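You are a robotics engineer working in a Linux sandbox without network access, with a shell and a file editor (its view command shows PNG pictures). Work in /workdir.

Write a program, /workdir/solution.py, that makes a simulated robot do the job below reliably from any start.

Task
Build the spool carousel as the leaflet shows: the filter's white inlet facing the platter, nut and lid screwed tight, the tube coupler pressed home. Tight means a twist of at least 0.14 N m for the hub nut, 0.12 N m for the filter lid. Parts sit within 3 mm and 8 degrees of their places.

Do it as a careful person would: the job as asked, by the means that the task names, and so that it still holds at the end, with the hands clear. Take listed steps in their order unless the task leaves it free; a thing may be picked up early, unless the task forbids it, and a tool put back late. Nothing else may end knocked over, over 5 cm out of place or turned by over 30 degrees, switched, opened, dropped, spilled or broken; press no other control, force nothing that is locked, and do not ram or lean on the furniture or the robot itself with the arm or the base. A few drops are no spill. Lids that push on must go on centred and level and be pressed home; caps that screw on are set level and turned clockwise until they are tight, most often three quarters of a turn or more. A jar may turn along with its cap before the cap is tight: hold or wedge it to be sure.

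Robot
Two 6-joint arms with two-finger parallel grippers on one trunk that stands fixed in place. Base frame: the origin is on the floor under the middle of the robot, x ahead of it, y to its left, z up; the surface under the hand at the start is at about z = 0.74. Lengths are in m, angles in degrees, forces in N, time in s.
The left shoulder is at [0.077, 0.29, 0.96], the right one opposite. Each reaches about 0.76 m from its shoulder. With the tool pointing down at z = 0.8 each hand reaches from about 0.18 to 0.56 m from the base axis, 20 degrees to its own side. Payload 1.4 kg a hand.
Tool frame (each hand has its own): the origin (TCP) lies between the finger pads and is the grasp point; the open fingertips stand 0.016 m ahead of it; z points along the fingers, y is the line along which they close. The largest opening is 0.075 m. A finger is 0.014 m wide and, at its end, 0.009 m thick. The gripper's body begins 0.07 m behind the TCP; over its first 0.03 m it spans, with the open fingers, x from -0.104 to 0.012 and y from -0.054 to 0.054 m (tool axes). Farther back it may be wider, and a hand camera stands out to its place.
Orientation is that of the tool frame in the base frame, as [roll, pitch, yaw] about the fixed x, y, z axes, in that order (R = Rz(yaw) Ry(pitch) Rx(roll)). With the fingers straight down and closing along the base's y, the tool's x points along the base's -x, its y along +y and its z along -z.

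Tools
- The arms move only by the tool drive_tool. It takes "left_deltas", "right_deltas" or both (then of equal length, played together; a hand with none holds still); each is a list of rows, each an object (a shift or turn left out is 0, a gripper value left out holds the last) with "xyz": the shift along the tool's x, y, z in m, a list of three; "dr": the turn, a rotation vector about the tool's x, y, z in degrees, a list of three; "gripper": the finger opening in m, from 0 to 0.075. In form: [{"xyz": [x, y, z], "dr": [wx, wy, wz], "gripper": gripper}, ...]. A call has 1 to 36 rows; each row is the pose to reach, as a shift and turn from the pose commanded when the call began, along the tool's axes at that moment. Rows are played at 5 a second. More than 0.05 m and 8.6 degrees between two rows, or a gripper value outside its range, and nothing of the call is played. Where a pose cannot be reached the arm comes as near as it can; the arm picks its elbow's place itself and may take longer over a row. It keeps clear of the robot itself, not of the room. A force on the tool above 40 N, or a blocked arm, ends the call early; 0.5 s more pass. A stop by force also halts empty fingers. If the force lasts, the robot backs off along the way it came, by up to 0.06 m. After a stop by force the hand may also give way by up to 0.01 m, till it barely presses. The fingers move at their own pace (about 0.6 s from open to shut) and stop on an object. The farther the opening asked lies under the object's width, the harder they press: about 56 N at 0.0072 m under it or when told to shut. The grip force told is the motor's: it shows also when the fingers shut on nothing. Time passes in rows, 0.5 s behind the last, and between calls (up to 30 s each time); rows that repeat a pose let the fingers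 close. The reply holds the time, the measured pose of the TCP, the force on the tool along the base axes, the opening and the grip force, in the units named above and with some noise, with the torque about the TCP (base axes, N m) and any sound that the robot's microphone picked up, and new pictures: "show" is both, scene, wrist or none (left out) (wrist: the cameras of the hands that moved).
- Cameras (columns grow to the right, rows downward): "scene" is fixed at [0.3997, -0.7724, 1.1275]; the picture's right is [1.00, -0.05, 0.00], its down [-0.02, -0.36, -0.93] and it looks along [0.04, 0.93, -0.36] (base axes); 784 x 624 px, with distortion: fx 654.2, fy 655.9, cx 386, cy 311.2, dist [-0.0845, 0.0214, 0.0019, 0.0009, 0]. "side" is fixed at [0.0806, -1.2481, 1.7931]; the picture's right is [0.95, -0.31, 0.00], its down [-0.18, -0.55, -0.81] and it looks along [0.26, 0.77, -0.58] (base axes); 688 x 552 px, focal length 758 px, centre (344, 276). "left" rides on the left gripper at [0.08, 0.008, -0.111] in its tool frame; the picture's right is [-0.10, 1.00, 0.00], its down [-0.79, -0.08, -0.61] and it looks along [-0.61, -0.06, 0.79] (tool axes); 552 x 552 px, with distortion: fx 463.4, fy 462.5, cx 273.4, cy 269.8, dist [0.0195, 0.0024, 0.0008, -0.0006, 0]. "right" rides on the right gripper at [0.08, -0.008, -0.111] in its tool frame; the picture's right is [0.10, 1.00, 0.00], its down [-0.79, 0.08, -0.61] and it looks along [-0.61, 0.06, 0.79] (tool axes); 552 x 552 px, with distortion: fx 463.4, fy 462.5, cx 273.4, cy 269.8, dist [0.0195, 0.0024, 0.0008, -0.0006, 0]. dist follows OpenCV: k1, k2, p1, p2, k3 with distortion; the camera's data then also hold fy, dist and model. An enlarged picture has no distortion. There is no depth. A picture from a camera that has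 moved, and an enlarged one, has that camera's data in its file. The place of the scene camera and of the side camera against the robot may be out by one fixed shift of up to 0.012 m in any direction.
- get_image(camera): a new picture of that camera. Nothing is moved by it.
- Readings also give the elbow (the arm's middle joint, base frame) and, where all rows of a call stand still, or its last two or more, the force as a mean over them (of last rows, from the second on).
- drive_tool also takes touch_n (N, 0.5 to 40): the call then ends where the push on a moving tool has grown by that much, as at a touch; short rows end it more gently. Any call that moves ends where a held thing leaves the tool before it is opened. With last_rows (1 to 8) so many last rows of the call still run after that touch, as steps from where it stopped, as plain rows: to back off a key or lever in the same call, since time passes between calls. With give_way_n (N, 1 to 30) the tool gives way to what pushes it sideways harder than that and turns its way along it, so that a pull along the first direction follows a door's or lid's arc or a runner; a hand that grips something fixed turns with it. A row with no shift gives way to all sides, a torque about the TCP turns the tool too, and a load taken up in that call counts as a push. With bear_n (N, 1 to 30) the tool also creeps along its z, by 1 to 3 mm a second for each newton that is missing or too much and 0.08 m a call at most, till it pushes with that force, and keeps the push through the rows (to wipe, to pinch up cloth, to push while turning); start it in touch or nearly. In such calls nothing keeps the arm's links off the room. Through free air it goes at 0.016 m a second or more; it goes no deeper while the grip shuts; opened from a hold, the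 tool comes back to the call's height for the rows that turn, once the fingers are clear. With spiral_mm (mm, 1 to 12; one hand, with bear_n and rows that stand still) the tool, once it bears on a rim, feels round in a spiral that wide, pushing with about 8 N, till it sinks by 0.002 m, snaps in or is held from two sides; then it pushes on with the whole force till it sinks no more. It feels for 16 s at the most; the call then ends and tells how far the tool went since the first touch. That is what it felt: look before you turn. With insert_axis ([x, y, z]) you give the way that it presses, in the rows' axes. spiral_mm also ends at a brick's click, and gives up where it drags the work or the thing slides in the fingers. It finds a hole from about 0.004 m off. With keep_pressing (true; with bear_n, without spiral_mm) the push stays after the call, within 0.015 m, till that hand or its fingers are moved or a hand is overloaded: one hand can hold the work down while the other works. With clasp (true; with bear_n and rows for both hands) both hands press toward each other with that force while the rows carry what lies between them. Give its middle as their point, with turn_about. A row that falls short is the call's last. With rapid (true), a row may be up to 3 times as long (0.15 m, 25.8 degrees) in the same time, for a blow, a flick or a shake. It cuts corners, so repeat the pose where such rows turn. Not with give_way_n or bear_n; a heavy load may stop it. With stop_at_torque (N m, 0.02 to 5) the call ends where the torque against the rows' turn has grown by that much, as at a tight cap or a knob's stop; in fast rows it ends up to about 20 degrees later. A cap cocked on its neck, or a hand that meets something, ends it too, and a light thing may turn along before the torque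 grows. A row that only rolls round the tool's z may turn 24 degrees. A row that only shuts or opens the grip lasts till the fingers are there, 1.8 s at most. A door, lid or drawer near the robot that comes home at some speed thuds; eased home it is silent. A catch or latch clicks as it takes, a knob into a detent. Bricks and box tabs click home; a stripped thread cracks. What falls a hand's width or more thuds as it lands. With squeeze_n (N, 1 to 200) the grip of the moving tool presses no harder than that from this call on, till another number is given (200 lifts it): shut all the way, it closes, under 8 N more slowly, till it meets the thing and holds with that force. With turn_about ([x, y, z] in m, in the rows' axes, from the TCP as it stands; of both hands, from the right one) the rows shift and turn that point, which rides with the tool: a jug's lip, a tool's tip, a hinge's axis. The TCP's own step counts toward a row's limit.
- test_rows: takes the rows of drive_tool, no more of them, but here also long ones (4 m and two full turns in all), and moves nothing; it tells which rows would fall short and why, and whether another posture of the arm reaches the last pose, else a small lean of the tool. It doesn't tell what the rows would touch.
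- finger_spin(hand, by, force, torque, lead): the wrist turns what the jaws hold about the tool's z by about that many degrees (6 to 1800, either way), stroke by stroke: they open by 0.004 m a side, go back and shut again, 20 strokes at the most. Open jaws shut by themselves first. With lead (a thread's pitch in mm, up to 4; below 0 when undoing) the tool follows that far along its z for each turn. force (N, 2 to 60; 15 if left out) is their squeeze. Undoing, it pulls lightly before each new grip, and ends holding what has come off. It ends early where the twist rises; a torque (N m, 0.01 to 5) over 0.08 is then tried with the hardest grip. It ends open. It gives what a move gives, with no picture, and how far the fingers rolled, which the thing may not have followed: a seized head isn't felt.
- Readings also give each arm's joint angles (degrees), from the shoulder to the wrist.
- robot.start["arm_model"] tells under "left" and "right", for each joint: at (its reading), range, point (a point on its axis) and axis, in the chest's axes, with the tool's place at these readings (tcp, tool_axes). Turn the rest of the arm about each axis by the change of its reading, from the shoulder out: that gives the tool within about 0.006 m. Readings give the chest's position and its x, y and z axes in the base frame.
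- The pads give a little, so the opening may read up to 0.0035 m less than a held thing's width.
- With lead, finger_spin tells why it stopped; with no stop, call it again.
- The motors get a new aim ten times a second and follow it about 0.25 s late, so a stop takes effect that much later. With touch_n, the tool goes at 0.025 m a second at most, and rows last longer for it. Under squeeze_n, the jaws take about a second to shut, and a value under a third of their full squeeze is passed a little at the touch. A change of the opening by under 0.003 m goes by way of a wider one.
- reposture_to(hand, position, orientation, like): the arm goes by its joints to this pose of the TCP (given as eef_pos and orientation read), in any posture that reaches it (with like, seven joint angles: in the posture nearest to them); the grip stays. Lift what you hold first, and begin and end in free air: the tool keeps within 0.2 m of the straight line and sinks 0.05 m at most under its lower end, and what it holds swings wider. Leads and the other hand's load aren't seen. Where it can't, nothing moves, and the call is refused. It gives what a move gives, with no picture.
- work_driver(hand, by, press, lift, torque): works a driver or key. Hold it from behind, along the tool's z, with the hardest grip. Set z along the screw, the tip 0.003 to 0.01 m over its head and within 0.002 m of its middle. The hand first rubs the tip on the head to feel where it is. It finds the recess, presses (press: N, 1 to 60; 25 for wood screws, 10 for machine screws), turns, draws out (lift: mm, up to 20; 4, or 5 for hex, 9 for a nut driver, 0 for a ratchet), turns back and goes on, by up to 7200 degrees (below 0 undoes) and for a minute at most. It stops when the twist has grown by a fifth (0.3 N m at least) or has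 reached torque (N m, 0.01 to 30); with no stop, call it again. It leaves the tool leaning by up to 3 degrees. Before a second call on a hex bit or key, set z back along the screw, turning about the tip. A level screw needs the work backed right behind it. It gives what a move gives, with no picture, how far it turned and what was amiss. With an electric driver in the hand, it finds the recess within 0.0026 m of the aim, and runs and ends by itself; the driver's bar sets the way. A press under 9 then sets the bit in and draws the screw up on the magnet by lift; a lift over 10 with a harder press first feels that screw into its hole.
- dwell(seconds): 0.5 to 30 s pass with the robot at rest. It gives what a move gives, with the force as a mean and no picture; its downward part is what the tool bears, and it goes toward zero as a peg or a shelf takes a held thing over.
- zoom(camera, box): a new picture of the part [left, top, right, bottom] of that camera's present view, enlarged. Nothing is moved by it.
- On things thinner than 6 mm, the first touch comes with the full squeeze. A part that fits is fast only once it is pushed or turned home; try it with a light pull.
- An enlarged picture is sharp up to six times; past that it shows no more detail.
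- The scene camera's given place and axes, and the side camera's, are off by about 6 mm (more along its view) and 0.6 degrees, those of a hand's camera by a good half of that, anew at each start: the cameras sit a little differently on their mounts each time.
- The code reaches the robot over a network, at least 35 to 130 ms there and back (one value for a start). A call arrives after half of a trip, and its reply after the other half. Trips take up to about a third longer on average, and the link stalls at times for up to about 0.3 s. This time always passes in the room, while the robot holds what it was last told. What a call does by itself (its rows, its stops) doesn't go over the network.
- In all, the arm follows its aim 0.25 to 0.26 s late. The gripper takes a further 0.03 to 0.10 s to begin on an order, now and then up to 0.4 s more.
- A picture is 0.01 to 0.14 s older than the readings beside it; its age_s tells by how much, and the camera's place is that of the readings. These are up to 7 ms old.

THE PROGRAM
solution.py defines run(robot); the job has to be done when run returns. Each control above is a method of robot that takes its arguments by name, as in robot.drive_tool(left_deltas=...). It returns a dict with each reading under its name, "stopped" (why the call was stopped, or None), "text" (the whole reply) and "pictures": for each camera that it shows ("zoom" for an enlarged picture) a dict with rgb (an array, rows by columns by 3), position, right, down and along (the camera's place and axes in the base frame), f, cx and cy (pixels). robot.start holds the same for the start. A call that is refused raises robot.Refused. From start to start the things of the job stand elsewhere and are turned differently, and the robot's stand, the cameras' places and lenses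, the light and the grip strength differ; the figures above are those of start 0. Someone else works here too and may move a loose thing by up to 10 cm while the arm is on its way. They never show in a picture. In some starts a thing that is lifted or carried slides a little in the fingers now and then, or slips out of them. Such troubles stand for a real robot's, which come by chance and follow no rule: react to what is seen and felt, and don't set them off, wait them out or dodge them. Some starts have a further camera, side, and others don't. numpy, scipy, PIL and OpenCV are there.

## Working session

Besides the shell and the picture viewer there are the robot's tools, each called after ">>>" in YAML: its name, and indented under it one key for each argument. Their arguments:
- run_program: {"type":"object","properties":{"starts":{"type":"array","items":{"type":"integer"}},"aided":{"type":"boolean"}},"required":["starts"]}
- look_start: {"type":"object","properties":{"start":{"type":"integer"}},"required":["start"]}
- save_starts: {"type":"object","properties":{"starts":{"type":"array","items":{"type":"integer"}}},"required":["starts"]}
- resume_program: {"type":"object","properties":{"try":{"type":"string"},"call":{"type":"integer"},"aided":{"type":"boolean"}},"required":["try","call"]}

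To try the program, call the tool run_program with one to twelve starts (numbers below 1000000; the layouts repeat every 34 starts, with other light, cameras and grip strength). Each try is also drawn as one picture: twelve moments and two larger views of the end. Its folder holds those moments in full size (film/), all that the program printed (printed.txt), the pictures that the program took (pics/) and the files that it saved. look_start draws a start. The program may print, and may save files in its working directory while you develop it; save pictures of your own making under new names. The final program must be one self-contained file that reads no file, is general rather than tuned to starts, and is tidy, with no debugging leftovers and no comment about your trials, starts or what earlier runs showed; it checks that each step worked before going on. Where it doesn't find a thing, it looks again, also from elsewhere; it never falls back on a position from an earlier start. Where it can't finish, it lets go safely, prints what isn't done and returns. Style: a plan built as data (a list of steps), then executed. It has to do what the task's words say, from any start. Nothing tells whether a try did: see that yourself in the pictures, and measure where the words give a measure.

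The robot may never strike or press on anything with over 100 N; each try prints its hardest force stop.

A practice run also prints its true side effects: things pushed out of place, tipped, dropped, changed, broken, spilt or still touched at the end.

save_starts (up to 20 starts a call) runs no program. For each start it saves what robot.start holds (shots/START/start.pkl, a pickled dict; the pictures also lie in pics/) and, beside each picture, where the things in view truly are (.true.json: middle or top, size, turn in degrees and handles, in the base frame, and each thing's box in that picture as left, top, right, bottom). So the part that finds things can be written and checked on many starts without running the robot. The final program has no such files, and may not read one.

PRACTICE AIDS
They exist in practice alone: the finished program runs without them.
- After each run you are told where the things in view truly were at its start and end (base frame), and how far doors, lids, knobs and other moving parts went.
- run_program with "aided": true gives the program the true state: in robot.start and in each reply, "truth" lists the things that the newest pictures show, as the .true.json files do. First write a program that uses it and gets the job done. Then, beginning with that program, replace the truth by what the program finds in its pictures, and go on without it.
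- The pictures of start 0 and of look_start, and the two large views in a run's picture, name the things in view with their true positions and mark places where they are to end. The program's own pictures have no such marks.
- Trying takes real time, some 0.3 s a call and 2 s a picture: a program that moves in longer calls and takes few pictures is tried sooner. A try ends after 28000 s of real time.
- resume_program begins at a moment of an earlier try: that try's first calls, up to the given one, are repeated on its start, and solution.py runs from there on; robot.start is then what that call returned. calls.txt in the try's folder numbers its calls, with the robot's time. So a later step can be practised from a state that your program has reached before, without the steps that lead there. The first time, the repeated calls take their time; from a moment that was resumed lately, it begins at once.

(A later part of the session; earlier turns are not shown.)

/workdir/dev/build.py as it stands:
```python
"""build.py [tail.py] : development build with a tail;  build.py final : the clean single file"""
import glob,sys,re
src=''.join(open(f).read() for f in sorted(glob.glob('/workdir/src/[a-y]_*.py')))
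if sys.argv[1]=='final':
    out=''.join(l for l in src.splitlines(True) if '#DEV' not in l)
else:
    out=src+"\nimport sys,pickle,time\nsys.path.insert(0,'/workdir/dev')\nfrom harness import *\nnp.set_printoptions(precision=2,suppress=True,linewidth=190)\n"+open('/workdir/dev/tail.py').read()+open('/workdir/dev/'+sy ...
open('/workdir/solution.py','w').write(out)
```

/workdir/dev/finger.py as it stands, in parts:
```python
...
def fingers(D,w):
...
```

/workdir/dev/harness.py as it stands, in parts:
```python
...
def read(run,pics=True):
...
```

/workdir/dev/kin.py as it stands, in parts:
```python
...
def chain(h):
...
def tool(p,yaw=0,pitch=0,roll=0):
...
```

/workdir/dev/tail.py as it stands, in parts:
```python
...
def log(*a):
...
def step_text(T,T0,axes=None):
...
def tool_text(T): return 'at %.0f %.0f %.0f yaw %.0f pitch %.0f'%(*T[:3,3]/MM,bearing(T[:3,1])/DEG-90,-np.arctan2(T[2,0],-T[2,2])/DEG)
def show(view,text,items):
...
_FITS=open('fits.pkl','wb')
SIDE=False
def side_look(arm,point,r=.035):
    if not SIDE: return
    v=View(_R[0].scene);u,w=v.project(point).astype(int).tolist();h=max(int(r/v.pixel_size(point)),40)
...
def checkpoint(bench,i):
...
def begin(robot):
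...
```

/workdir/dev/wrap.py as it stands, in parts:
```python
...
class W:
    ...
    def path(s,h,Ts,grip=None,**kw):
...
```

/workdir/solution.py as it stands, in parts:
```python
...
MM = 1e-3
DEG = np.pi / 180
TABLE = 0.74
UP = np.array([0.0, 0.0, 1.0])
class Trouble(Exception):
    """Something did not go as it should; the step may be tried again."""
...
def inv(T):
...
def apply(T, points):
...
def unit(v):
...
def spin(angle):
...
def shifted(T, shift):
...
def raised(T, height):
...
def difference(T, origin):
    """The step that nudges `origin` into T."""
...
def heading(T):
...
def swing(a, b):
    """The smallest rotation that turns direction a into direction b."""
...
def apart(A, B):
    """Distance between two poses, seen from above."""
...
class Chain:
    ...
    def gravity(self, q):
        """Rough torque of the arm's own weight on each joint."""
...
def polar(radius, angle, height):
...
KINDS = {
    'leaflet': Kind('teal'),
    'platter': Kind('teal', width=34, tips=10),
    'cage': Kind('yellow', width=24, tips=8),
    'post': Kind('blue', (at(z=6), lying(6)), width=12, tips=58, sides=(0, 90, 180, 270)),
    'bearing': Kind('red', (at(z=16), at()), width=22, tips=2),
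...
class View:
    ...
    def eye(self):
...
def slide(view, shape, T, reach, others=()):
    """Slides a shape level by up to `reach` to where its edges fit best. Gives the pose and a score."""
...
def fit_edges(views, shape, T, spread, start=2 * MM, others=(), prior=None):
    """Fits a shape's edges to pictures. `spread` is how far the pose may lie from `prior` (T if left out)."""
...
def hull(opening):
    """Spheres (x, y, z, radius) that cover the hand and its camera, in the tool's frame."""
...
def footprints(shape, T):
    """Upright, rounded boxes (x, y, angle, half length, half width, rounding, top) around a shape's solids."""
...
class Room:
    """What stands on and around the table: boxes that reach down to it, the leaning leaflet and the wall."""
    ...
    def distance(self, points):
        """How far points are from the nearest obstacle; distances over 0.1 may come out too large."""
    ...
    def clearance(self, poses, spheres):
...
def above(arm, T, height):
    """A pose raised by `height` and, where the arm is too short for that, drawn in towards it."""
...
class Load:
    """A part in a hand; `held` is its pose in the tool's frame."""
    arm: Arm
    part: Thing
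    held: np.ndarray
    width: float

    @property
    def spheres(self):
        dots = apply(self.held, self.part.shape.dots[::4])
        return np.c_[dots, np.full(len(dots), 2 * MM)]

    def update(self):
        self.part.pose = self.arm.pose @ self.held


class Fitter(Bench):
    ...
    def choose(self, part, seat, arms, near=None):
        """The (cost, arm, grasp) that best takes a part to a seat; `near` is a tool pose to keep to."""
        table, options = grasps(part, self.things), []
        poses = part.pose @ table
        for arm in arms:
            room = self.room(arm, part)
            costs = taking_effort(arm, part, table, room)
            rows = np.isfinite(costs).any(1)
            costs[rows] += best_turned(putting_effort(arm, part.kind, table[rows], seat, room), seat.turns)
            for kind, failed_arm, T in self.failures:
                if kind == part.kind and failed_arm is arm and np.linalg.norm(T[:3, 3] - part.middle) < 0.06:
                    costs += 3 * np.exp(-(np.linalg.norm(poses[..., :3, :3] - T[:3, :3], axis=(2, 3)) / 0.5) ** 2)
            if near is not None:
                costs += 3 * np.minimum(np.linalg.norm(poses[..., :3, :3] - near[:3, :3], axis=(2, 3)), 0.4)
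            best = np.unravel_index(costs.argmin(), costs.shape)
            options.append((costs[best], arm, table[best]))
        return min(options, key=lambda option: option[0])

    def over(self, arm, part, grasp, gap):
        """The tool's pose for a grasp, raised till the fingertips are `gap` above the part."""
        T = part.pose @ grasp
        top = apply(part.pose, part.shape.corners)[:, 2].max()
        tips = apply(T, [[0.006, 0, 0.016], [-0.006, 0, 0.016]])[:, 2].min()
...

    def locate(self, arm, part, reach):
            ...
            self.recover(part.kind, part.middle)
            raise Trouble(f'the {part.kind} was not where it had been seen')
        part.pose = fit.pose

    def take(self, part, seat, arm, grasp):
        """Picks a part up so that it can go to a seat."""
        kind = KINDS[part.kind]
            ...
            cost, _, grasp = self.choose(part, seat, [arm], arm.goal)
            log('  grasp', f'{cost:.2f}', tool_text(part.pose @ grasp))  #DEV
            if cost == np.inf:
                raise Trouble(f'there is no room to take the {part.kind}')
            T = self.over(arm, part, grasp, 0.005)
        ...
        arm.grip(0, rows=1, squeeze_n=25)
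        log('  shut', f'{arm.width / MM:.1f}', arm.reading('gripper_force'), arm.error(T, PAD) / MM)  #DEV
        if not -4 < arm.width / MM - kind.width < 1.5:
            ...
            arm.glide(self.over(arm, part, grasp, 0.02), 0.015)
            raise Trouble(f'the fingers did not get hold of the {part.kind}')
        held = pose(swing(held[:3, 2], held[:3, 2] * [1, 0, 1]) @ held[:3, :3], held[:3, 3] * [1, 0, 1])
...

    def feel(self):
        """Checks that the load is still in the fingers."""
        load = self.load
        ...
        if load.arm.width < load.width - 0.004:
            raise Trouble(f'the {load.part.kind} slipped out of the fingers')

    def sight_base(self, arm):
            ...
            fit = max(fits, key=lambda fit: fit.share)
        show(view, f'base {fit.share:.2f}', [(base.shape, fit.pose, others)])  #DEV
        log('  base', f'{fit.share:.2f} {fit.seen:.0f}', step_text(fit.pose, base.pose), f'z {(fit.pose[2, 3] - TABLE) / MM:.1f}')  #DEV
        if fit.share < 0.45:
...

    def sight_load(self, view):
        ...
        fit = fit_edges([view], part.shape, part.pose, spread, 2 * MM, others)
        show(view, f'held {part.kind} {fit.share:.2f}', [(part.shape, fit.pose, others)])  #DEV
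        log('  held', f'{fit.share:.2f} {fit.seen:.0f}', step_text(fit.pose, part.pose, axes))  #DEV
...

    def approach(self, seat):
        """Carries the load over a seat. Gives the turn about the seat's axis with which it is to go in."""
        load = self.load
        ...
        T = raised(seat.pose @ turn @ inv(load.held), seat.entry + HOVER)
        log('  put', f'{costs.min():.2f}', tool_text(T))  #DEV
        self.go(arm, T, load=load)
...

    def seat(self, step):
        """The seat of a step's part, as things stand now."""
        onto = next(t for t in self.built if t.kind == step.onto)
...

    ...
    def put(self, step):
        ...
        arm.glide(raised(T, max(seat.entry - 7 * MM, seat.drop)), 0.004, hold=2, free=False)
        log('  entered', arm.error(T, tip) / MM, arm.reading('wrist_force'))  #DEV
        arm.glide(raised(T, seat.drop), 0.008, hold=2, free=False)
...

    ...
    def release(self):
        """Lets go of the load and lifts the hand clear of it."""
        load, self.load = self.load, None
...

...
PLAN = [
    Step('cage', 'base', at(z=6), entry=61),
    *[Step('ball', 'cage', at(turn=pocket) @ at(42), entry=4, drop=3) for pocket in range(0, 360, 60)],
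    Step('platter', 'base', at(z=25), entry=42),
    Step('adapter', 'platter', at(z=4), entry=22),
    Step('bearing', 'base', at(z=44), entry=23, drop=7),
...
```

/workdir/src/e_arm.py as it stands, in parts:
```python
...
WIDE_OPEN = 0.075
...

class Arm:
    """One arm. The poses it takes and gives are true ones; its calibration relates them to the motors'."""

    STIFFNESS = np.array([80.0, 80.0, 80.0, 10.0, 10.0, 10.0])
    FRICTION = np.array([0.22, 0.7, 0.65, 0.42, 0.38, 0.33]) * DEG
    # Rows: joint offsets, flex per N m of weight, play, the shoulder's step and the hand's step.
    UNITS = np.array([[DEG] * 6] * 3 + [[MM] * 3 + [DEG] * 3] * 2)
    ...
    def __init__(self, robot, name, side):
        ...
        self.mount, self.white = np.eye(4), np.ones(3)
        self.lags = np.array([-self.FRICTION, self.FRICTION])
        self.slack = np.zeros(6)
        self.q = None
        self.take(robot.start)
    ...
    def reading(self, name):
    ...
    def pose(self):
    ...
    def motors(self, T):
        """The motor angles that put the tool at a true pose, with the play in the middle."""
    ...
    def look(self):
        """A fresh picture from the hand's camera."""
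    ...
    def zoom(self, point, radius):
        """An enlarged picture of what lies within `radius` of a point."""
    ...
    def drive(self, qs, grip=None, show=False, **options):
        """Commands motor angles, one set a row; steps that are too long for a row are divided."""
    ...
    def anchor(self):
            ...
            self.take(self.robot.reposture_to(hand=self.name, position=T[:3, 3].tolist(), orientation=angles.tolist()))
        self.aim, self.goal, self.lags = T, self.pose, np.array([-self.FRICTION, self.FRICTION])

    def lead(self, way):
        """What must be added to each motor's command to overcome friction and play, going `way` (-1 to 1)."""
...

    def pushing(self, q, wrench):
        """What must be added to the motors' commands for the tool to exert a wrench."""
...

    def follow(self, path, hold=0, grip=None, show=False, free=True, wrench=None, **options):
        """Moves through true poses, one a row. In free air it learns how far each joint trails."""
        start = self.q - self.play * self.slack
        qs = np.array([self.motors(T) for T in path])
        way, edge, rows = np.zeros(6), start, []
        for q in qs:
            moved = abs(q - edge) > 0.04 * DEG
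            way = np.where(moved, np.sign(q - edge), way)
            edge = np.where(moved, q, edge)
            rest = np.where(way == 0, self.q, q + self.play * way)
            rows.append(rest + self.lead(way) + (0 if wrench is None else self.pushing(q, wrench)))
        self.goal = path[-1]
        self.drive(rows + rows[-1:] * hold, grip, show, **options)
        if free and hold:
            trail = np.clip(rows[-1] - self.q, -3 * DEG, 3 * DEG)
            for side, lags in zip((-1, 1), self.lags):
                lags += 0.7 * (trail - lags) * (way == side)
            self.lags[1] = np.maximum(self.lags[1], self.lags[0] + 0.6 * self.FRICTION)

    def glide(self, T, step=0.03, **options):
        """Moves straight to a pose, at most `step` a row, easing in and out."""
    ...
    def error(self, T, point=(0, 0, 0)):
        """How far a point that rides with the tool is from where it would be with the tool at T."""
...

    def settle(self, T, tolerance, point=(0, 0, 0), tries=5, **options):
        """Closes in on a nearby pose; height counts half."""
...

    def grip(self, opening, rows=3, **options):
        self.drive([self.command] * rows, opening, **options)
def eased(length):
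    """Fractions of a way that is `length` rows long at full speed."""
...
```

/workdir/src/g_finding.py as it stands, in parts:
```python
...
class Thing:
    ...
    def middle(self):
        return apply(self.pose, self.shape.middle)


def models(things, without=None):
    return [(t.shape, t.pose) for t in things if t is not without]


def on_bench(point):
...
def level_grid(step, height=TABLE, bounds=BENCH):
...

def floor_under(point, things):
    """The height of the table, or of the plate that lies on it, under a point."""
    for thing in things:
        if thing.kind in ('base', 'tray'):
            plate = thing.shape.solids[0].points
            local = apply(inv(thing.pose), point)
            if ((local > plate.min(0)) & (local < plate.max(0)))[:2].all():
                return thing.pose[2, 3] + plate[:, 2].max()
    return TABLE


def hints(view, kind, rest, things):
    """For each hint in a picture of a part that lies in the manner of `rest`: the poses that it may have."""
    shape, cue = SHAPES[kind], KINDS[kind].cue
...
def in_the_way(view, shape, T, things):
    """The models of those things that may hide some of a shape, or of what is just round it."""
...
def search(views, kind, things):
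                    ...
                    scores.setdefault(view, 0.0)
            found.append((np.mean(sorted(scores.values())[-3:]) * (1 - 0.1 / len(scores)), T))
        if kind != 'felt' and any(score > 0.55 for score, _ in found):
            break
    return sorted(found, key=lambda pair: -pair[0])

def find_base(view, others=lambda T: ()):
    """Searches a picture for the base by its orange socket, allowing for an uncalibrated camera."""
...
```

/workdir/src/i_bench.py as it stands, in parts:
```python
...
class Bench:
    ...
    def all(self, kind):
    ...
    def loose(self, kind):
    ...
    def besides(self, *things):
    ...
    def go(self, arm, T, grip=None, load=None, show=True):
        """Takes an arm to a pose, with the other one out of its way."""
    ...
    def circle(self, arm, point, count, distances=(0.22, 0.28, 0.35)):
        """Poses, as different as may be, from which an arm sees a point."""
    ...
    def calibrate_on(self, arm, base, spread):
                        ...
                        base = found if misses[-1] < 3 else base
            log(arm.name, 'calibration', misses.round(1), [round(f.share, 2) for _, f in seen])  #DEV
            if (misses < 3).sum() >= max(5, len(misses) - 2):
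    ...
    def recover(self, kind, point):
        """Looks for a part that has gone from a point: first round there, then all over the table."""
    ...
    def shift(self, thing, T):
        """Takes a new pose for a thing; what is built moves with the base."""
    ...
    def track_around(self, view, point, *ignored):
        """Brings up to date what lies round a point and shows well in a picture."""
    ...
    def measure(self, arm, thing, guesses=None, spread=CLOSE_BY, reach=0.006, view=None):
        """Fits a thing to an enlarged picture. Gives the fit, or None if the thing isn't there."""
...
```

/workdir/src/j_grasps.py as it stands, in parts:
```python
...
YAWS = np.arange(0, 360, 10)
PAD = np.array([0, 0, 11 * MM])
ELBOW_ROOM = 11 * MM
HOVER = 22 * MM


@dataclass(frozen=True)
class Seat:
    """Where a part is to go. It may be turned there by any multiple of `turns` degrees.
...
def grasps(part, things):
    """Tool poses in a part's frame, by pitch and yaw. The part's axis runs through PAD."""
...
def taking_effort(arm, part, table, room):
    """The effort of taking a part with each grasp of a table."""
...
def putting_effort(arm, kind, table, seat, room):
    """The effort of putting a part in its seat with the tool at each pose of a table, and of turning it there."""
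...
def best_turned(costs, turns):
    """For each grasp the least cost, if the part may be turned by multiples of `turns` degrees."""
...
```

```bash
cd /workdir; python3 - <<'E'
p='src/e_arm.py';s=open(p).read()
s=s.replace('''class Arm:
    """One arm.''','''class Friction:
    """Learns how far each joint trails its command: a bias and a dead band, both growing with the load."""

    SCATTER = np.diag([(0.5 * MM) ** 2] * 3 + [(0.17 * DEG) ** 2] * 3)
    DRIFT = np.diag(np.r_[[0.005, 0.02, 0.02, 0.01, 0.005, 0.005], np.zeros(18)] * DEG) ** 2

    def __init__(self):
        self.values = DEG * np.ravel([[0, 0, -0.1, 0.03, 0, 0], [0] * 6, [0.26, 0.3, 0.3, 0.36, 0.38, 0.33], [0, 0.05, 0.06, 0.1, 0.1, 0]])
        self.doubt = np.diag(DEG * np.ravel([[0.03, 0.15, 0.2, 0.1, 0.03, 0.03], [0, 0.02, 0.02, 0.15, 0.15, 0],
                                             [0.07] * 6, [0, 0.015, 0.02, 0.05, 0.05, 0]])) ** 2

    @staticmethod
    def terms(way, load):
        return np.hstack([np.diag(term) for term in (np.ones(6), load, way, way * abs(load))])

    def lead(self, way, load):
        """What must be added to the commands of joints that go `way` (1 or -1) or are to stand (0)."""
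        return self.terms(way, load) @ self.values

    def learn(self, way, load, trail, jacobian):
        moved, terms, spread = way != 0, self.terms(way, load), np.linalg.pinv(jacobian)
        noise = (spread @ self.SCATTER @ spread.T + np.eye(6) * (0.07 * DEG) ** 2)[np.ix_(moved, moved)]
        terms, miss = terms[moved], (trail - terms @ self.values)[moved]
        self.doubt = self.doubt + self.DRIFT
        weight = np.linalg.inv(terms @ self.doubt @ terms.T + noise)
        if miss @ weight @ miss < 30:
            gain = self.doubt @ terms.T @ weight
            self.values, self.doubt = self.values + gain @ miss, self.doubt - gain @ terms @ self.doubt


class Arm:
    """One arm.''')
s=s.replace('''    FRICTION = np.array([0.22, 0.7, 0.65, 0.42, 0.38, 0.33]) * DEG
''','''    NEGLIGIBLE = np.array([0.05, 0.03, 0.03, 0.06, 0.12, 0.3]) * DEG
''')
s=s.replace('''        self.lags = np.array([-self.FRICTION, self.FRICTION])
        self.slack = np.zeros(6)
''','''        self.friction, self.slack = Friction(), np.zeros(6)
''')
s=s.replace("self.aim, self.goal, self.lags = T, self.pose, np.array([-self.FRICTION, self.FRICTION])","self.aim, self.goal = T, self.pose")
a=s.index('    def lead(self, way):');b=s.index('    def pushing(')
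s=s[:a]+s[b:]
a=s.index('    def follow(');b=s.index('    def glide(')
s=s[:a]+'''    def follow(self, path, hold=0, grip=None, show=False, free=True, wrench=None, **options):
        """Moves through true poses, one a row. In free air it learns how far each joint trails."""
        way, travel, edge, rows = np.zeros(6), np.zeros(6), self.q - self.play * self.slack, []
        for T in path:
            q = self.motors(T)
            change = np.where(abs(q - edge) > self.NEGLIGIBLE, q - edge, 0)
            travel = np.where(change * travel < 0, 0, travel) + change
            way, edge = np.sign(travel), edge + change
            rest = np.where(way == 0, self.q, edge + self.play * way)
            rows.append(rest + self.friction.lead(way, self.chain.gravity(q)) + (0 if wrench is None else self.pushing(q, wrench)))
        self.goal = path[-1]
        self.drive(rows + rows[-1:] * hold, grip, show, **options)
        if free and hold:
            way, jacobian = way * (abs(travel) > 0.35 * DEG), self.chain.jacobian(q, self.aim[:3, 3])
            self.friction.learn(way, self.chain.gravity(q), rows[-1] - self.q, jacobian)

'''+s[b:]
a=s.index('    def settle(');b=s.index('    def grip(')
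s=s[:a]+'''    def descend(self, T, tolerance, point=(0, 0, 0), step=0.01):
        """Comes down on a pose in free air; if it misses sideways, it rises a little and comes down again."""
        self.glide(T, step, hold=1)
        for _ in range(3):
            if np.linalg.norm(self.error(T, point) * [1, 1, 0.5]) > tolerance:
                self.follow([raised(T, 0.005), raised(T, 0.005), raised(T, 0.002), T], hold=1)

'''+s[b:]
open(p,'w').write(s)

p='src/g_finding.py';s=open(p).read()
a=s.index('def floor_under(');b=s.index('def hints(')
s=s[:a]+'''def floor_under(point, things):
    """The height of the table, or of a plate that lies above it, under a point."""
    heights = [TABLE]
    for thing in things:
        if thing.kind in ('base', 'tray', 'platter'):
            corners, local = thing.shape.solids[0].corners(), apply(inv(thing.pose), point)
            inside = ((local > corners.min(0)) & (local < corners.max(0)))[:2].all()
            if inside and (thing.kind != 'platter' or 0.017 < np.hypot(*local[:2]) < thing.shape.radius):
                heights.append(thing.pose[2, 3] + corners[:, 2].max())
    return max(heights)


'''+s[b:]
open(p,'w').write(s)
E
cat > src/k_skills.py <<'E'


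# ---------------------------------------------------------------------------------------------
# Taking and putting
# ---------------------------------------------------------------------------------------------

SQUEEZE = 25


@dataclass(eq=False)
class Load:
    """A part in a hand; `held` is its pose in the tool's frame."""
    arm: Arm
    part: Thing
    held: np.ndarray
    width: float

    @property
    def spheres(self):
        dots = apply(self.held, self.part.shape.dots[::4])
        return np.c_[dots, np.full(len(dots), 2 * MM)]

    def update(self):
        self.part.pose = self.arm.pose @ self.held


class Handler(Bench):
    """Takes parts up, carries them and sets them down."""

    def __init__(self, robot, plan):
        super().__init__(robot, plan)
        self.load, self.tried = None, []

    def choose(self, part, seat, arms, near=None):
        """The (cost, arm, grasp) that best takes a part to a seat; `near` is a tool pose to keep to."""
        table, options = grasps(part, self.besides(part)), []
        poses = part.pose @ table
        for arm in arms:
            room = self.room(arm, part)
            costs = taking_effort(arm, part, table, room)
            rows = np.isfinite(costs).any(1)
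            costs[rows] += best_turned(putting_effort(arm, part.kind, table[rows], seat, room), seat.turns)
            for tried_arm, T in self.tried:
                if tried_arm is arm and np.linalg.norm(T[:3, 3] - part.middle) < 0.05:
                    costs += 3 * np.exp(-(np.linalg.norm(poses[..., :3, :3] - T[:3, :3], axis=(2, 3)) / 0.5) ** 2)
            change = 0 if near is None else 3 * np.minimum(np.linalg.norm(poses[..., :3, :3] - near[:3, :3], axis=(2, 3)), 0.5)
            best = np.unravel_index((costs + change).argmin(), costs.shape)
            options.append((costs[best], arm, table[best]))
        return min(options, key=lambda option: option[0])

    def over(self, arm, part, grasp, gap):
        """The tool's pose for a grasp, raised till the fingertips are `gap` above the part."""
        T = part.pose @ grasp
        return above(arm, T, part.top + gap - apply(T, [[0.006, 0, 0.016], [-0.006, 0, 0.016]])[:, 2].min())

    def lose(self, part, point):
        """Forgets a part that is not where it was thought to be, and looks for it round a point."""
        self.things.remove(part)
        self.mistakes.append((part.kind, part.middle))
        self.recover(part.kind, point)

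    def locate(self, arm, part, reach):
        fit = self.measure(arm, part, reach=reach)
        if fit is None:
            self.lose(part, part.middle)
            raise Trouble(f'the {part.kind} was not where it had been seen')
        part.pose = fit.pose

    def take(self, part, seat, arm, grasp):
        """Picks a part up so that it can go to a seat."""
        kind = KINDS[part.kind]
        opening = min(kind.width * MM + ELBOW_ROOM, WIDE_OPEN)
        T, room = self.over(arm, part, grasp, 0.025), self.room(arm)
        lookouts = [above(arm, T, height) for height in np.arange(0, 0.1, 0.01)]
        self.go(arm, lookouts[(room.clearance(lookouts, hull(WIDE_OPEN)) > 0.012).argmax()], WIDE_OPEN)
        self.track_around(arm.look(), part.middle)
        for reach in (0.01, 0.003):
            self.locate(arm, part, reach)
            cost, _, grasp = self.choose(part, seat, [arm], arm.goal)
            log('  grasp', f'{cost:.2f}', tool_text(part.pose @ grasp))  #DEV
            if cost == np.inf:
                raise Trouble(f'there is no room to take the {part.kind}')
            if arm.width > opening + 0.003:
                arm.grip(opening, rows=1, squeeze_n=SQUEEZE)
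            T = self.over(arm, part, grasp, 0.006)
            change = difference(T, arm.goal)
            if np.linalg.norm(change[3:]) > 12 * DEG:
                self.go(arm, T, show=False)
            elif np.linalg.norm(change[:3]) > 3 * MM or np.linalg.norm(change[3:]) > 3 * DEG:
                arm.glide(T, 0.015, hold=1)
        T = part.pose @ grasp
        self.tried.append((arm, T))
        arm.descend(T, 1.2 * MM, PAD)
        log('  down', arm.error(T, PAD) / MM)  #DEV
        held = inv(arm.pose) @ part.pose
        arm.grip(0, rows=1, squeeze_n=SQUEEZE)
        log('  shut', f'{arm.width / MM:.1f}', arm.reading('gripper_force'), arm.error(T, PAD) / MM)  #DEV
        if not -4 < arm.width / MM - kind.width < 1.5:
            arm.grip(opening)
            arm.glide(self.over(arm, part, grasp, 0.02), 0.015)
            raise Trouble(f'the fingers did not get hold of the {part.kind}')
        held = pose(swing(held[:3, 2], held[:3, 2] * [1, 0, 1]) @ held[:3, :3], held[:3, 3] * [1, 0, 1])
        self.load = Load(arm, part, held, arm.width)
        arm.follow([above(arm, T, 0.035 * t) for t in eased(3)], hold=1, free=False)
        self.feel()

    def feel(self):
        """Checks that the load is still in the fingers."""
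        load = self.load
        if load.arm.width < load.width - 0.005:
            self.load = None
            self.lose(load.part, (load.part.middle + load.arm.pose[:3, 3]) / 2 * [1, 1, 0] + UP * TABLE)
            raise Trouble(f'the {load.part.kind} slipped out of the fingers')
        load.update()

    def sight_load(self, view):
        """Measures how the load sits in the fingers; it may have slid down in them."""
        load = self.load
        load.update()
        part, shape, across = load.part, load.part.shape, unit(view.tool[:3, 1] * [1, 1, 0])
        axes = np.kron(np.eye(2), np.c_[np.cross(across, UP), across, UP])
        others = in_the_way(view, shape, part.pose, self.besides(part))
        T = slide(view, shape, part.pose, 0.003, others)[0]
        spread = axes @ np.diag(np.square([1 * MM, 0.4 * MM, 0.8 * MM, 0.6 * DEG, 1.5 * DEG, 3 * DEG])) @ axes.T
        fit = fit_edges([view], shape, T, spread, 1.2 * MM, others, part.pose)
        show(view, f'held {part.kind} {fit.share:.2f}', [(shape, fit.pose, others)])  #DEV
        log('  held', f'{fit.share:.2f} {fit.seen:.0f}', step_text(fit.pose, part.pose, axes))  #DEV
        if fit.share > 0.3:
            load.held, part.pose = inv(view.tool) @ fit.pose, fit.pose

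    def carry(self, seat):
        """Carries the load over a seat. Gives the turn about the seat's axis with which it is to go in."""
        load = self.load
        arm, turns = load.arm, np.array([spin(yaw * DEG) for yaw in YAWS])
        costs = putting_effort(arm, load.part.kind, turns @ inv(load.held), seat, self.room(arm, load.part))
        costs[YAWS % seat.turns > 0] = np.inf
        if costs.min() == np.inf:
            raise Trouble(f'there is no room to put the {load.part.kind} down')
        turn = turns[costs.argmin()]
        nearby = [t.top for t in self.built if apart(t.pose, seat.pose) < 0.06]
        height = max([seat.entry + HOVER] + [top + 0.008 - seat.pose[2, 3] for top in nearby])
        T = above(arm, seat.pose @ turn @ inv(load.held), height)
        log('  put', f'{costs.min():.2f}', tool_text(T))  #DEV
        self.go(arm, T, load=load)
        self.feel()
        return turn

    def release(self):
        """Lets go of the load and lifts the hand clear of it."""
        load, self.load = self.load, None
        arm, part = load.arm, load.part
        load.update()
        arm.follow([arm.pose], free=False)
        arm.grip(min(KINDS[part.kind].width * MM + 8 * MM, WIDE_OPEN), rows=2)
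        self.withdraw(arm, max(t.top for t in self.things if apart(t.pose, part.pose) < 0.01))

    def withdraw(self, arm, height):
        """Lifts a hand straight up till its fingertips are above some height."""
        T = arm.pose
        rise = max(height + 0.012 - apply(T, [0, 0, 0.016])[2], 0.005)
        arm.follow([above(arm, T, rise * t) for t in eased(rise / 0.012)], hold=2, show=True)

    def free_seats(self, part):
        """Some free places on the table, near the base, where a part may be set down."""
        points = level_grid(0.02, bounds=((0.24, 0.58), (-0.36, 0.42))).reshape(-1, 3)
        points = points[(points[:, :2] @ self.area.equations[:, :2].T + self.area.equations[:, 2]).max(1) < 0.02]
        boxes = [box for t in self.besides(part) if t.kind != 'leaflet' for box in footprints(t.shape, t.pose)]
        gaps = Room(boxes + self.clutter, self.all('leaflet')[0].pose, self.wall).distance(points) - part.shape.radius
        merit = np.minimum(gaps, 0.04) - 0.1 * np.linalg.norm(points[:, :2] - [0.38, 0], axis=1)
        seats = []
        for i in np.argsort(-merit):
            if gaps[i] > 0.012 and len(seats) < 6 and all(np.linalg.norm(points[i] - s.pose[:3, 3]) > 0.07 for s in seats):
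                seats.append(Seat(pose(p=points[i]), drop=0.0))
        return seats

    def set_down(self, seat):
        """Sets the load down on the table."""
        load = self.load
        arm, part = load.arm, load.part
        turn = self.carry(seat)
        self.sight_load(arm.zoom(part.middle, part.shape.size + 0.01))
        T = seat.pose @ turn @ inv(load.held)
        arm.glide(raised(T, 0.005), 0.01, hold=1)
        arm.glide(raised(T, -0.002), 0.003, hold=1, free=False)
        self.release()
        part.pose = pose(p=[*part.pose[:2, 3], TABLE]) @ spin(heading(part.pose))

    def fetch(self, kind, seat):
        """Picks up a part for a seat; where that is awkward or out of reach, by way of a free place."""
        for _ in range(3):
            if not self.loose(kind):
                self.recover(kind, self.base.middle)
            if not self.loose(kind):
                raise Trouble(f'the {kind} is not to be seen')
            options = [(*self.choose(part, seat, self.arms), part, seat) for part in self.loose(kind)]
            cost, arm, grasp, part, _ = min(options, key=lambda option: option[0])
            if cost > AWKWARD:
                for place in self.free_seats(part):
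                    first = self.choose(part, place, self.arms)
                    if first[0] < cost:
                        was = part.pose
                        for turn in range(0, 360, 360 if seat.turns == 10 else 50):
                            part.pose = place.pose @ spin(turn * DEG)
                            total = 0.4 * first[0] + self.choose(part, seat, self.arms)[0] + 2 + 8 * (kind == 'washer')
                            options.append((total, *first[1:], part, Seat(part.pose, seat.turns // 360 * 350 + 10)))
                        part.pose = was
            cost, arm, grasp, part, place = min(options, key=lambda option: option[0])
            log(kind, arm.name, f'{cost:.2f}', tool_text(part.pose @ grasp), 'via free place' * (place is not seat))  #DEV
            if cost == np.inf:
                raise Trouble(f'the {kind} is out of reach')
            self.take(part, place, arm, grasp)
            if place is seat:
                return
            self.set_down(place)
        raise Trouble(f'the {kind} could not be brought within reach')


class Fitter(Handler):
    """Puts parts in their places on the base."""

    def seat(self, step):
        """The seat of a step's part, as things stand now."""
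        return Seat(self.onto(step).pose @ step.seat, step.turns, step.entry * MM, step.drop * MM, 90 * bool(step.twist))

    def onto(self, step):
        return next(t for t in self.built if t.kind == step.onto)

    def sight_base(self, arm):
        """Brings the base's pose up to date from the hand's camera; if it has been moved, it is looked for."""
        view, base = arm.look(), self.base
        others = in_the_way(view, base.shape, base.pose, self.besides(base))
        level = pose(p=[*base.pose[:2, 3], TABLE]) @ spin(heading(base.pose))
        spread = [3 * MM, 3 * MM, 1 * MM, 0.2 * DEG, 0.2 * DEG, 2 * DEG]
        fit = fit_edges([view], base.shape, level, spread, 2 * MM, others)
        if fit.share < 0.7:
            fits = [fit_edges([view], base.shape, slide(view, base.shape, level, 0.012, others)[0], spread, 3 * MM, others), fit]
            fit = max(fits, key=lambda fit: fit.share)
        show(view, f'base {fit.share:.2f}', [(base.shape, fit.pose, others)])  #DEV
        log('  base', f'{fit.share:.2f} {fit.seen:.0f}', step_text(fit.pose, base.pose), f'z {(fit.pose[2, 3] - TABLE) / MM:.1f}')  #DEV
        if fit.share < 0.45:
            self.seek_base(arm, view)
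            raise Trouble('the base was not where it had been')
        self.shift(base, fit.pose)

    def seek_base(self, arm, view):
        """Looks for the base, first in a picture at hand and then from higher up."""
        base, load = self.base, self.load
        carried = models([load.part]) if load else []
        on_top = [(part.shape, inv(base.pose) @ part.pose) for part in self.built[1:]]
        for T in [None, *self.circle(arm, base.middle, 6, (0.3, 0.38))]:
            if T is not None:
                self.go(arm, T, load=load)
                view, carried = arm.look(), [(load.part.shape, arm.pose @ load.held)] if load else []
            fit = find_base(view, lambda B: carried + [(shape, B @ local) for shape, local in on_top])
            if fit:
                self.shift(base, pose(p=[*fit.pose[:2, 3], TABLE]) @ spin(heading(fit.pose)))
                return

    def line_up(self, step, turn):
        """Measures the load and its seat afresh. Gives the tool's pose that puts it in the seat."""
        load, onto = self.load, self.onto(step)
        arm, part = load.arm, load.part
        self.feel()
        self.sight_base(arm)
        entry = raised(self.seat(step).pose, step.entry * MM)[:3, 3]
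        view = arm.zoom((part.middle + entry) / 2, part.shape.size + np.linalg.norm(part.middle - entry) / 2 + 0.006)
        self.sight_load(view)
        if onto is not self.base:
            spread = [1 * MM, 1 * MM, 0.3 * MM, 0.3 * DEG, 0.3 * DEG, 5 * DEG]
            fit = self.measure(arm, onto, spread=spread, reach=0.002, view=None if onto.shape.size > 0.05 else view)
            if fit:
                onto.pose = fit.pose
        seat = self.seat(step).pose @ turn
        if step.turns == 10:
            seat = seat @ spin(heading(inv(seat) @ part.pose))
        return seat @ inv(load.held)

    def push(self, path, force, hold=1):
        """Moves the load along a path while pushing it down."""
        arm, push = self.load.arm, -UP * force
        arm.follow(path, hold, free=False, wrench=np.r_[push, np.cross(path[-1][:3, :3] @ self.load.held[:3, 3], push)])

    def engage(self, step):
        """Brings the load into the mouth of its seat. Gives the tool's pose that puts it all the way in."""
        load, entry = self.load, step.entry * MM
        arm, depth = load.arm, min(6 * MM, entry - step.drop * MM + 2 * MM)
        turn = self.carry(self.seat(step))
        T = self.line_up(step, turn)
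        for attempt in range(4):
            log('  line up', arm.error(T, load.held[:3, 3]) / MM)  #DEV
            arm.descend(raised(T, entry + 5 * MM), 0.9 * MM, load.held[:3, 3])
            log('  settled', arm.error(T, load.held[:3, 3]) / MM)  #DEV
            if step.kind != 'ball':
                T = self.line_up(step, turn)
            tip = load.held[:3, 3]
            log('  before', arm.error(T, tip) / MM)  #DEV
            side_look(arm, load.part.middle)  #DEV
            arm.glide(raised(T, entry - depth), 0.003, hold=2, free=False)
            log('  entered', arm.error(raised(T, entry), tip) / MM, arm.reading('wrist_force'))  #DEV
            if arm.error(T, tip)[2] < entry - depth + 2.5 * MM:
                return T
            rim = raised(T, arm.error(T, tip)[2] - MM)
            spiral = [shifted(rim, polar((0.4 + 0.09 * k) * MM, k * 0.9, 0.0)) for k in range(24)]
            self.push(spiral + [rim], 3)
            log('  felt round', arm.error(raised(T, entry), tip) / MM, arm.reading('wrist_force'))  #DEV
            if arm.error(T, tip)[2] < entry - depth + 2.5 * MM:
                return T
            arm.glide(raised(T, entry + 0.012), 0.006, hold=1, free=False)
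            T = self.line_up(step, turn)
        raise Trouble(f'the {step.kind} does not go in')

    def press(self, T, force):
        arm, tip = self.load.arm, self.load.held[:3, 3]
        for share in (0.5, 1, 1, 0):
            self.push([raised(T, arm.error(T, tip)[2])], force * share)
            log('  press', share, arm.error(T, tip) / MM, arm.reading('wrist_force'), sound(arm))  #DEV

    def install(self, step):
        load = self.load
        arm, part = load.arm, load.part
        T = self.engage(step)
        if step.twist:
            self.screw(step, T)
        else:
            arm.glide(raised(T, step.drop * MM), 0.008, hold=2, free=False)
            log('  down', arm.error(T, load.held[:3, 3]) / MM, arm.reading('wrist_force'), sound(arm))  #DEV
            if step.press:
                self.press(T, step.press)
        self.feel()
        self.release()
        seat = self.seat(step).pose
        part.pose = seat @ spin(heading(inv(seat) @ part.pose))
        self.built.append(part)
        self.sight_base(arm)
        fit = self.measure(arm, part, spread=[0.5 * MM, 0.5 * MM, 5 * MM, 2 * DEG, 2 * DEG, 10 * DEG], reach=0.004)
        side_look(arm, part.middle)  #DEV
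        if fit and part.kind in ('cage', 'housing', 'lid'):
            part.pose = fit.pose

    def perform(self, step):
        self.tried = []
        for attempt in range(5):
            try:
                if self.load is None:
                    self.fetch(step.kind, self.seat(step))
                return self.install(step)
            except Trouble as trouble:
                log('TROUBLE', trouble)  #DEV
        raise Trouble(f'the {step.kind} is not in its place')

    def screw(self, step, T):
        raise NotImplementedError
E
python3 - <<'E'
p='/workdir/src/g_finding.py';s=open(p).read()
s=s.replace('''        return apply(self.pose, self.shape.middle)

''','''        return apply(self.pose, self.shape.middle)

    @property
    def top(self):
        return apply(self.pose, self.shape.corners)[:, 2].max()

''',1)
s=s.replace("        if kind != 'felt' and any(score > 0.55 for score, _ in found):\n            break\n","        if kind != 'felt' and any(score > 0.55 for score, _ in found):\n            break\n")
s=s.replace("(1 - 0.1 / len(scores)), T))","(1 - 0.1 / len(scores)) * (1 if rest[2, 2] > 0.9 or kind == 'felt' else 0.7), T))")
open(p,'w').write(s)
p='/workdir/src/j_grasps.py';s=open(p).read()
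s=s.replace("HOVER = 22 * MM\n","HOVER = 22 * MM\nAWKWARD = 7.0\n")
open(p,'w').write(s)
p='/workdir/src/i_bench.py';s=open(p).read()
s=s.replace("misses.round(1), [round(f.share, 2) for _, f in seen])","misses.round(1), np.array([f.share for _, f in seen]))")
open(p,'w').write(s)
p='/workdir/dev/tail.py';s=open(p).read()
s=s.replace("SIDE=False\n","SIDE=False\ndef sound(arm): return ' '.join(f'{k}: {v}' for k,v in arm.reply.items() if not k.startswith(('left_','right_','chest')) and k not in('t','text','pictures') and v is not None)[:150]\n")
open(p,'w').write(s)
E
cat > dev/t1.py <<'E'
SIDE=True
def run(robot):
    bench,first=begin(robot)
    try:
        for i,step in list(enumerate(PLAN))[first:]:
            checkpoint(bench,i)
            if step.kind=='nut': continue
            if step.kind=='lid': break
            bench.perform(step)
    except Exception: log(traceback.format_exc());print(traceback.format_exc()[-600:])
E
python3 dev/build.py t1.py; python3 -c "import ast;ast.parse(open('solution.py').read())"
```

```text
(no output)
```

>>> run_program:
  starts: [0,3,7,10]

```text
start 0: the program ran to its end; ended at 407 s after 193 calls; force stops 0; side effects: st ball5 is still touched; picture: runs/019_start0/film.png
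truly, at the start (base frame, m): carousel base middle [0.362, 0.027, 0.773], turned -102.0 degrees; ball cage middle [0.361, 0.257, 0.749], turned 53.0 degrees; steel ball middle [0.437, -0.074, 0.749], turned 51.0 degrees; steel ball middle [0.62, 0.096, 0.749], turned 14.0 degrees; steel ball middle [0.427, -0.2, 0.749], turned 163.0 degrees; steel ball middle [0.508, -0.128, 0.749], turned 3.0 degrees; steel ball middle [0.46, -0.238, 0.749], turned 173.0 degrees; steel ball middle [0.452, -0.148, 0.749], turned 20.0 degrees; spool platter middle [0.613, 0.307, 0.753], turned 22.0 degrees; ball bearing middle [0.566, 0.155, 0.759], turned -90.0 degrees; hub adapter middle [0.357, -0.157, 0.751], turned -115.0 degrees; brass washer middle [0.566, 0.1, 0.757], turned -90.0 degrees; filter post middle [0.566, 0.04, 0.786], turned -90.0 degrees; filter housing middle [0.262, -0.157, 0.759], turned -51.0 degrees; felt wiper middle [0.607, -0.2, 0.749], turned -146.0 degrees; hub nut middle [0.344, -0.291, 0.746], turned -155.0 degrees
truly, at the end (base frame, m): carousel base middle [0.362, 0.027, 0.773], turned -102.0 degrees; ball cage middle [0.369, 0.061, 0.755], turned 8.0 degrees; steel ball middle [0.386, 0.099, 0.755], turned -116.0 degrees; steel ball middle [0.62, 0.096, 0.749], turned 14.0 degrees; steel ball middle [0.344, 0.094, 0.755], turned -57.0 degrees; steel ball middle [0.508, -0.128, 0.749], turned 3.0 degrees; steel ball middle [0.411, 0.067, 0.755], turned 127.0 degrees; steel ball middle [0.328, 0.055, 0.769], turned 138.0 degrees; spool platter middle [0.613, 0.307, 0.753], turned 22.0 degrees; ball bearing middle [0.566, 0.155, 0.759], turned -90.0 degrees; hub adapter middle [0.357, -0.157, 0.751], turned -115.0 degrees; brass washer middle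 [0.566, 0.1, 0.757], turned -90.0 degrees; filter post middle [0.566, 0.04, 0.786], turned -90.0 degrees; filter housing middle [0.262, -0.157, 0.759], turned -51.0 degrees; felt wiper middle [0.607, -0.2, 0.749], turned -146.0 degrees; hub nut middle [0.344, -0.291, 0.746], turned -155.0 degrees
Traceback (most recent call last):
  File "solution.py", line 2108, in run
    bench.perform(step)
    ~~~~~~~~~~~~~^^^^^^
  File "solution.py", line 2013, in perform
    raise Trouble(f'the {step.kind} is not in its place')
<run_path>.Trouble: the ball is not in its place

start 3: the program ran to its end; ended at 708 s after 386 calls; force stops 0; side effects: none; picture: runs/019_start3/film.png
truly, at the start (base frame, m): carousel base middle [0.368, 0.1, 0.773], turned -87.0 degrees; ball cage middle [0.292, 0.416, 0.749], turned -137.0 degrees; steel ball middle [0.528, 0.087, 0.755], turned -41.0 degrees; steel ball middle [0.55, -0.024, 0.749], turned 157.0 degrees; steel ball middle [0.444, -0.17, 0.749], turned 165.0 degrees; steel ball middle [0.419, -0.04, 0.749], turned -122.0 degrees; steel ball middle [0.259, -0.107, 0.749], turned -74.0 degrees; steel ball middle [0.482, 0.075, 0.755], turned -147.0 degrees; spool platter middle [0.47, 0.466, 0.753], turned -9.0 degrees; ball bearing middle [0.55, 0.264, 0.759], turned -90.0 degrees; hub adapter middle [0.425, -0.108, 0.751], turned 90.0 degrees; brass washer middle [0.55, 0.209, 0.757], turned -90.0 degrees; filter post middle [0.55, 0.149, 0.786], turned -90.0 degrees; filter housing middle [0.319, -0.157, 0.759], turned 33.0 degrees; felt wiper middle [0.355, -0.094, 0.749], turned -8.0 degrees; hub nut middle [0.577, -0.109, 0.746], turned 1.0 degrees
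truly, at the end (base frame, m): carousel base middle [0.368, 0.1, 0.773], turned -87.0 degrees; ball cage middle [0.366, 0.134, 0.755], turned 172.0 degrees; steel ball middle [0.34, 0.102, 0.755], turned 9.0 degrees; steel ball middle [0.383, 0.095, 0.755], turned -33.0 degrees; steel ball middle [0.325, 0.139, 0.755], turned -58.0 degrees; steel ball middle [0.392, 0.167, 0.755], turned -162.0 degrees; steel ball middle [0.408, 0.127, 0.755], turned -7.0 degrees; steel ball middle [0.351, 0.173, 0.755], turned 42.0 degrees; spool platter middle [0.366, 0.133, 0.778], turned -34.0 degrees; ball bearing middle [0.366, 0.134, 0.787], turned -115.0 degrees; hub adapter middle [0.366, 0.133, 0.78], turned -138.0 degrees; brass washer middle [0.352, 0.141, 0.792], turned -52.0 degrees; filter post middle [0.424, 0.014, 0.752], turned 5.0 degrees; filter housing middle [0.445, -0.077, 0.754], turned -130.0 degrees; felt wiper middle [0.374, 0.013, 0.775], turned 10.0 degrees; hub nut middle [0.577, -0.109, 0.746], turned 1.0 degrees

start 7: the program ran to its end; ended at 454 s after 234 calls; force stops 0; side effects: st ball1 is still touched; picture: runs/019_start7/film.png
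truly, at the start (base frame, m): carousel base middle [0.311, 0.026, 0.773], turned -83.0 degrees; ball cage middle [0.297, 0.376, 0.749], turned -113.0 degrees; steel ball middle [0.586, 0.131, 0.749], turned -24.0 degrees; steel ball middle [0.574, -0.046, 0.749], turned -71.0 degrees; steel ball middle [0.571, 0.071, 0.749], turned 22.0 degrees; steel ball middle [0.357, -0.225, 0.749], turned -150.0 degrees; steel ball middle [0.433, -0.231, 0.749], turned 146.0 degrees; steel ball middle [0.424, -0.019, 0.749], turned -170.0 degrees; spool platter middle [0.486, 0.322, 0.753], turned 48.0 degrees; ball bearing middle [0.516, 0.155, 0.759], turned -90.0 degrees; hub adapter middle [0.244, -0.136, 0.751], turned -87.0 degrees; brass washer middle [0.516, 0.1, 0.757], turned -90.0 degrees; filter post middle [0.516, 0.04, 0.786], turned -90.0 degrees; filter housing middle [0.433, -0.285, 0.759], turned 140.0 degrees; felt wiper middle [0.356, 0.26, 0.75], turned 179.0 degrees; hub nut middle [0.333, -0.143, 0.746], turned 178.0 degrees
truly, at the end (base frame, m): carousel base middle [0.311, 0.026, 0.773], turned -83.0 degrees; ball cage middle [0.307, 0.059, 0.755], turned -172.0 degrees; steel ball middle [0.281, 0.092, 0.755], turned -56.0 degrees; steel ball middle [0.572, -0.048, 0.782], turned -71.0 degrees; steel ball middle [0.265, 0.055, 0.755], turned -170.0 degrees; steel ball middle [0.331, 0.027, 0.755], turned -173.0 degrees; steel ball middle [0.322, 0.099, 0.755], turned 154.0 degrees; steel ball middle [0.348, 0.065, 0.755], turned -152.0 degrees; spool platter middle [0.486, 0.322, 0.753], turned 48.0 degrees; ball bearing middle [0.516, 0.155, 0.759], turned -90.0 degrees; hub adapter middle [0.244, -0.136, 0.751], turned -87.0 degrees; brass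 washer middle [0.516, 0.1, 0.757], turned -90.0 degrees; filter post middle [0.516, 0.04, 0.786], turned -90.0 degrees; filter housing middle [0.433, -0.285, 0.759], turned 140.0 degrees; felt wiper middle [0.356, 0.26, 0.75], turned 179.0 degrees; hub nut middle [0.333, -0.143, 0.746], turned 178.0 degrees
Traceback (most recent call last):
  File "solution.py", line 2108, in run
    bench.perform(step)
    ~~~~~~~~~~~~~^^^^^^
  File "solution.py", line 2013, in perform
    raise Trouble(f'the {step.kind} is not in its place')
<run_path>.Trouble: the ball is not in its place

start 10: the program ran to its end; ended at 294 s after 134 calls; force stops 0; side effects: st ball2 is still touched; picture: runs/019_start10/film.png
truly, at the start (base frame, m): carousel base middle [0.315, 0.081, 0.773], turned -90.0 degrees; ball cage middle [0.297, 0.373, 0.749], turned 137.0 degrees; steel ball middle [0.564, 0.096, 0.749], turned -91.0 degrees; steel ball middle [0.207, 0.123, 0.749], turned 139.0 degrees; steel ball middle [0.317, -0.084, 0.749], turned -128.0 degrees; steel ball middle [0.533, -0.12, 0.749], turned 139.0 degrees; steel ball middle [0.365, -0.254, 0.749], turned 76.0 degrees; steel ball middle [0.37, 0.219, 0.749], turned 126.0 degrees; spool platter middle [0.462, 0.341, 0.753], turned -90.0 degrees; ball bearing middle [0.516, 0.205, 0.759], turned -90.0 degrees; hub adapter middle [0.317, -0.166, 0.751], turned -6.0 degrees; brass washer middle [0.516, 0.15, 0.757], turned -90.0 degrees; filter post middle [0.516, 0.09, 0.786], turned -90.0 degrees; filter housing middle [0.234, -0.168, 0.759], turned -175.0 degrees; felt wiper middle [0.379, -0.202, 0.749], turned 112.0 degrees; hub nut middle [0.242, -0.102, 0.746], turned -27.0 degrees
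truly, at the end (base frame, m): carousel base middle [0.315, 0.081, 0.773], turned -90.0 degrees; ball cage middle [0.315, 0.115, 0.755], turned 80.0 degrees; steel ball middle [0.564, 0.096, 0.749], turned -91.0 degrees; steel ball middle [0.207, 0.123, 0.749], turned 139.0 degrees; steel ball middle [0.353, 0.129, 0.772], turned -80.0 degrees; steel ball middle [0.533, -0.12, 0.749], turned 139.0 degrees; steel ball middle [0.365, -0.254, 0.749], turned 76.0 degrees; steel ball middle [0.346, 0.088, 0.755], turned 98.0 degrees; spool platter middle [0.462, 0.341, 0.753], turned -90.0 degrees; ball bearing middle [0.516, 0.205, 0.759], turned -90.0 degrees; hub adapter middle [0.317, -0.166, 0.751], turned -6.0 degrees; brass washer middle [0.516, 0.15, 0.757], turned -90.0 degrees; filter post middle [0.516, 0.09, 0.786], turned -90.0 degrees; filter housing middle [0.234, -0.168, 0.759], turned -175.0 degrees; felt wiper middle [0.379, -0.202, 0.749], turned 112.0 degrees; hub nut middle [0.242, -0.102, 0.746], turned -27.0 degrees
Traceback (most recent call last):
  File "solution.py", line 2108, in run
    bench.perform(step)
    ~~~~~~~~~~~~~^^^^^^
  File "solution.py", line 2013, in perform
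    raise Trouble(f'the {step.kind} is not in its place')
<run_path>.Trouble: the ball is not in its place
```

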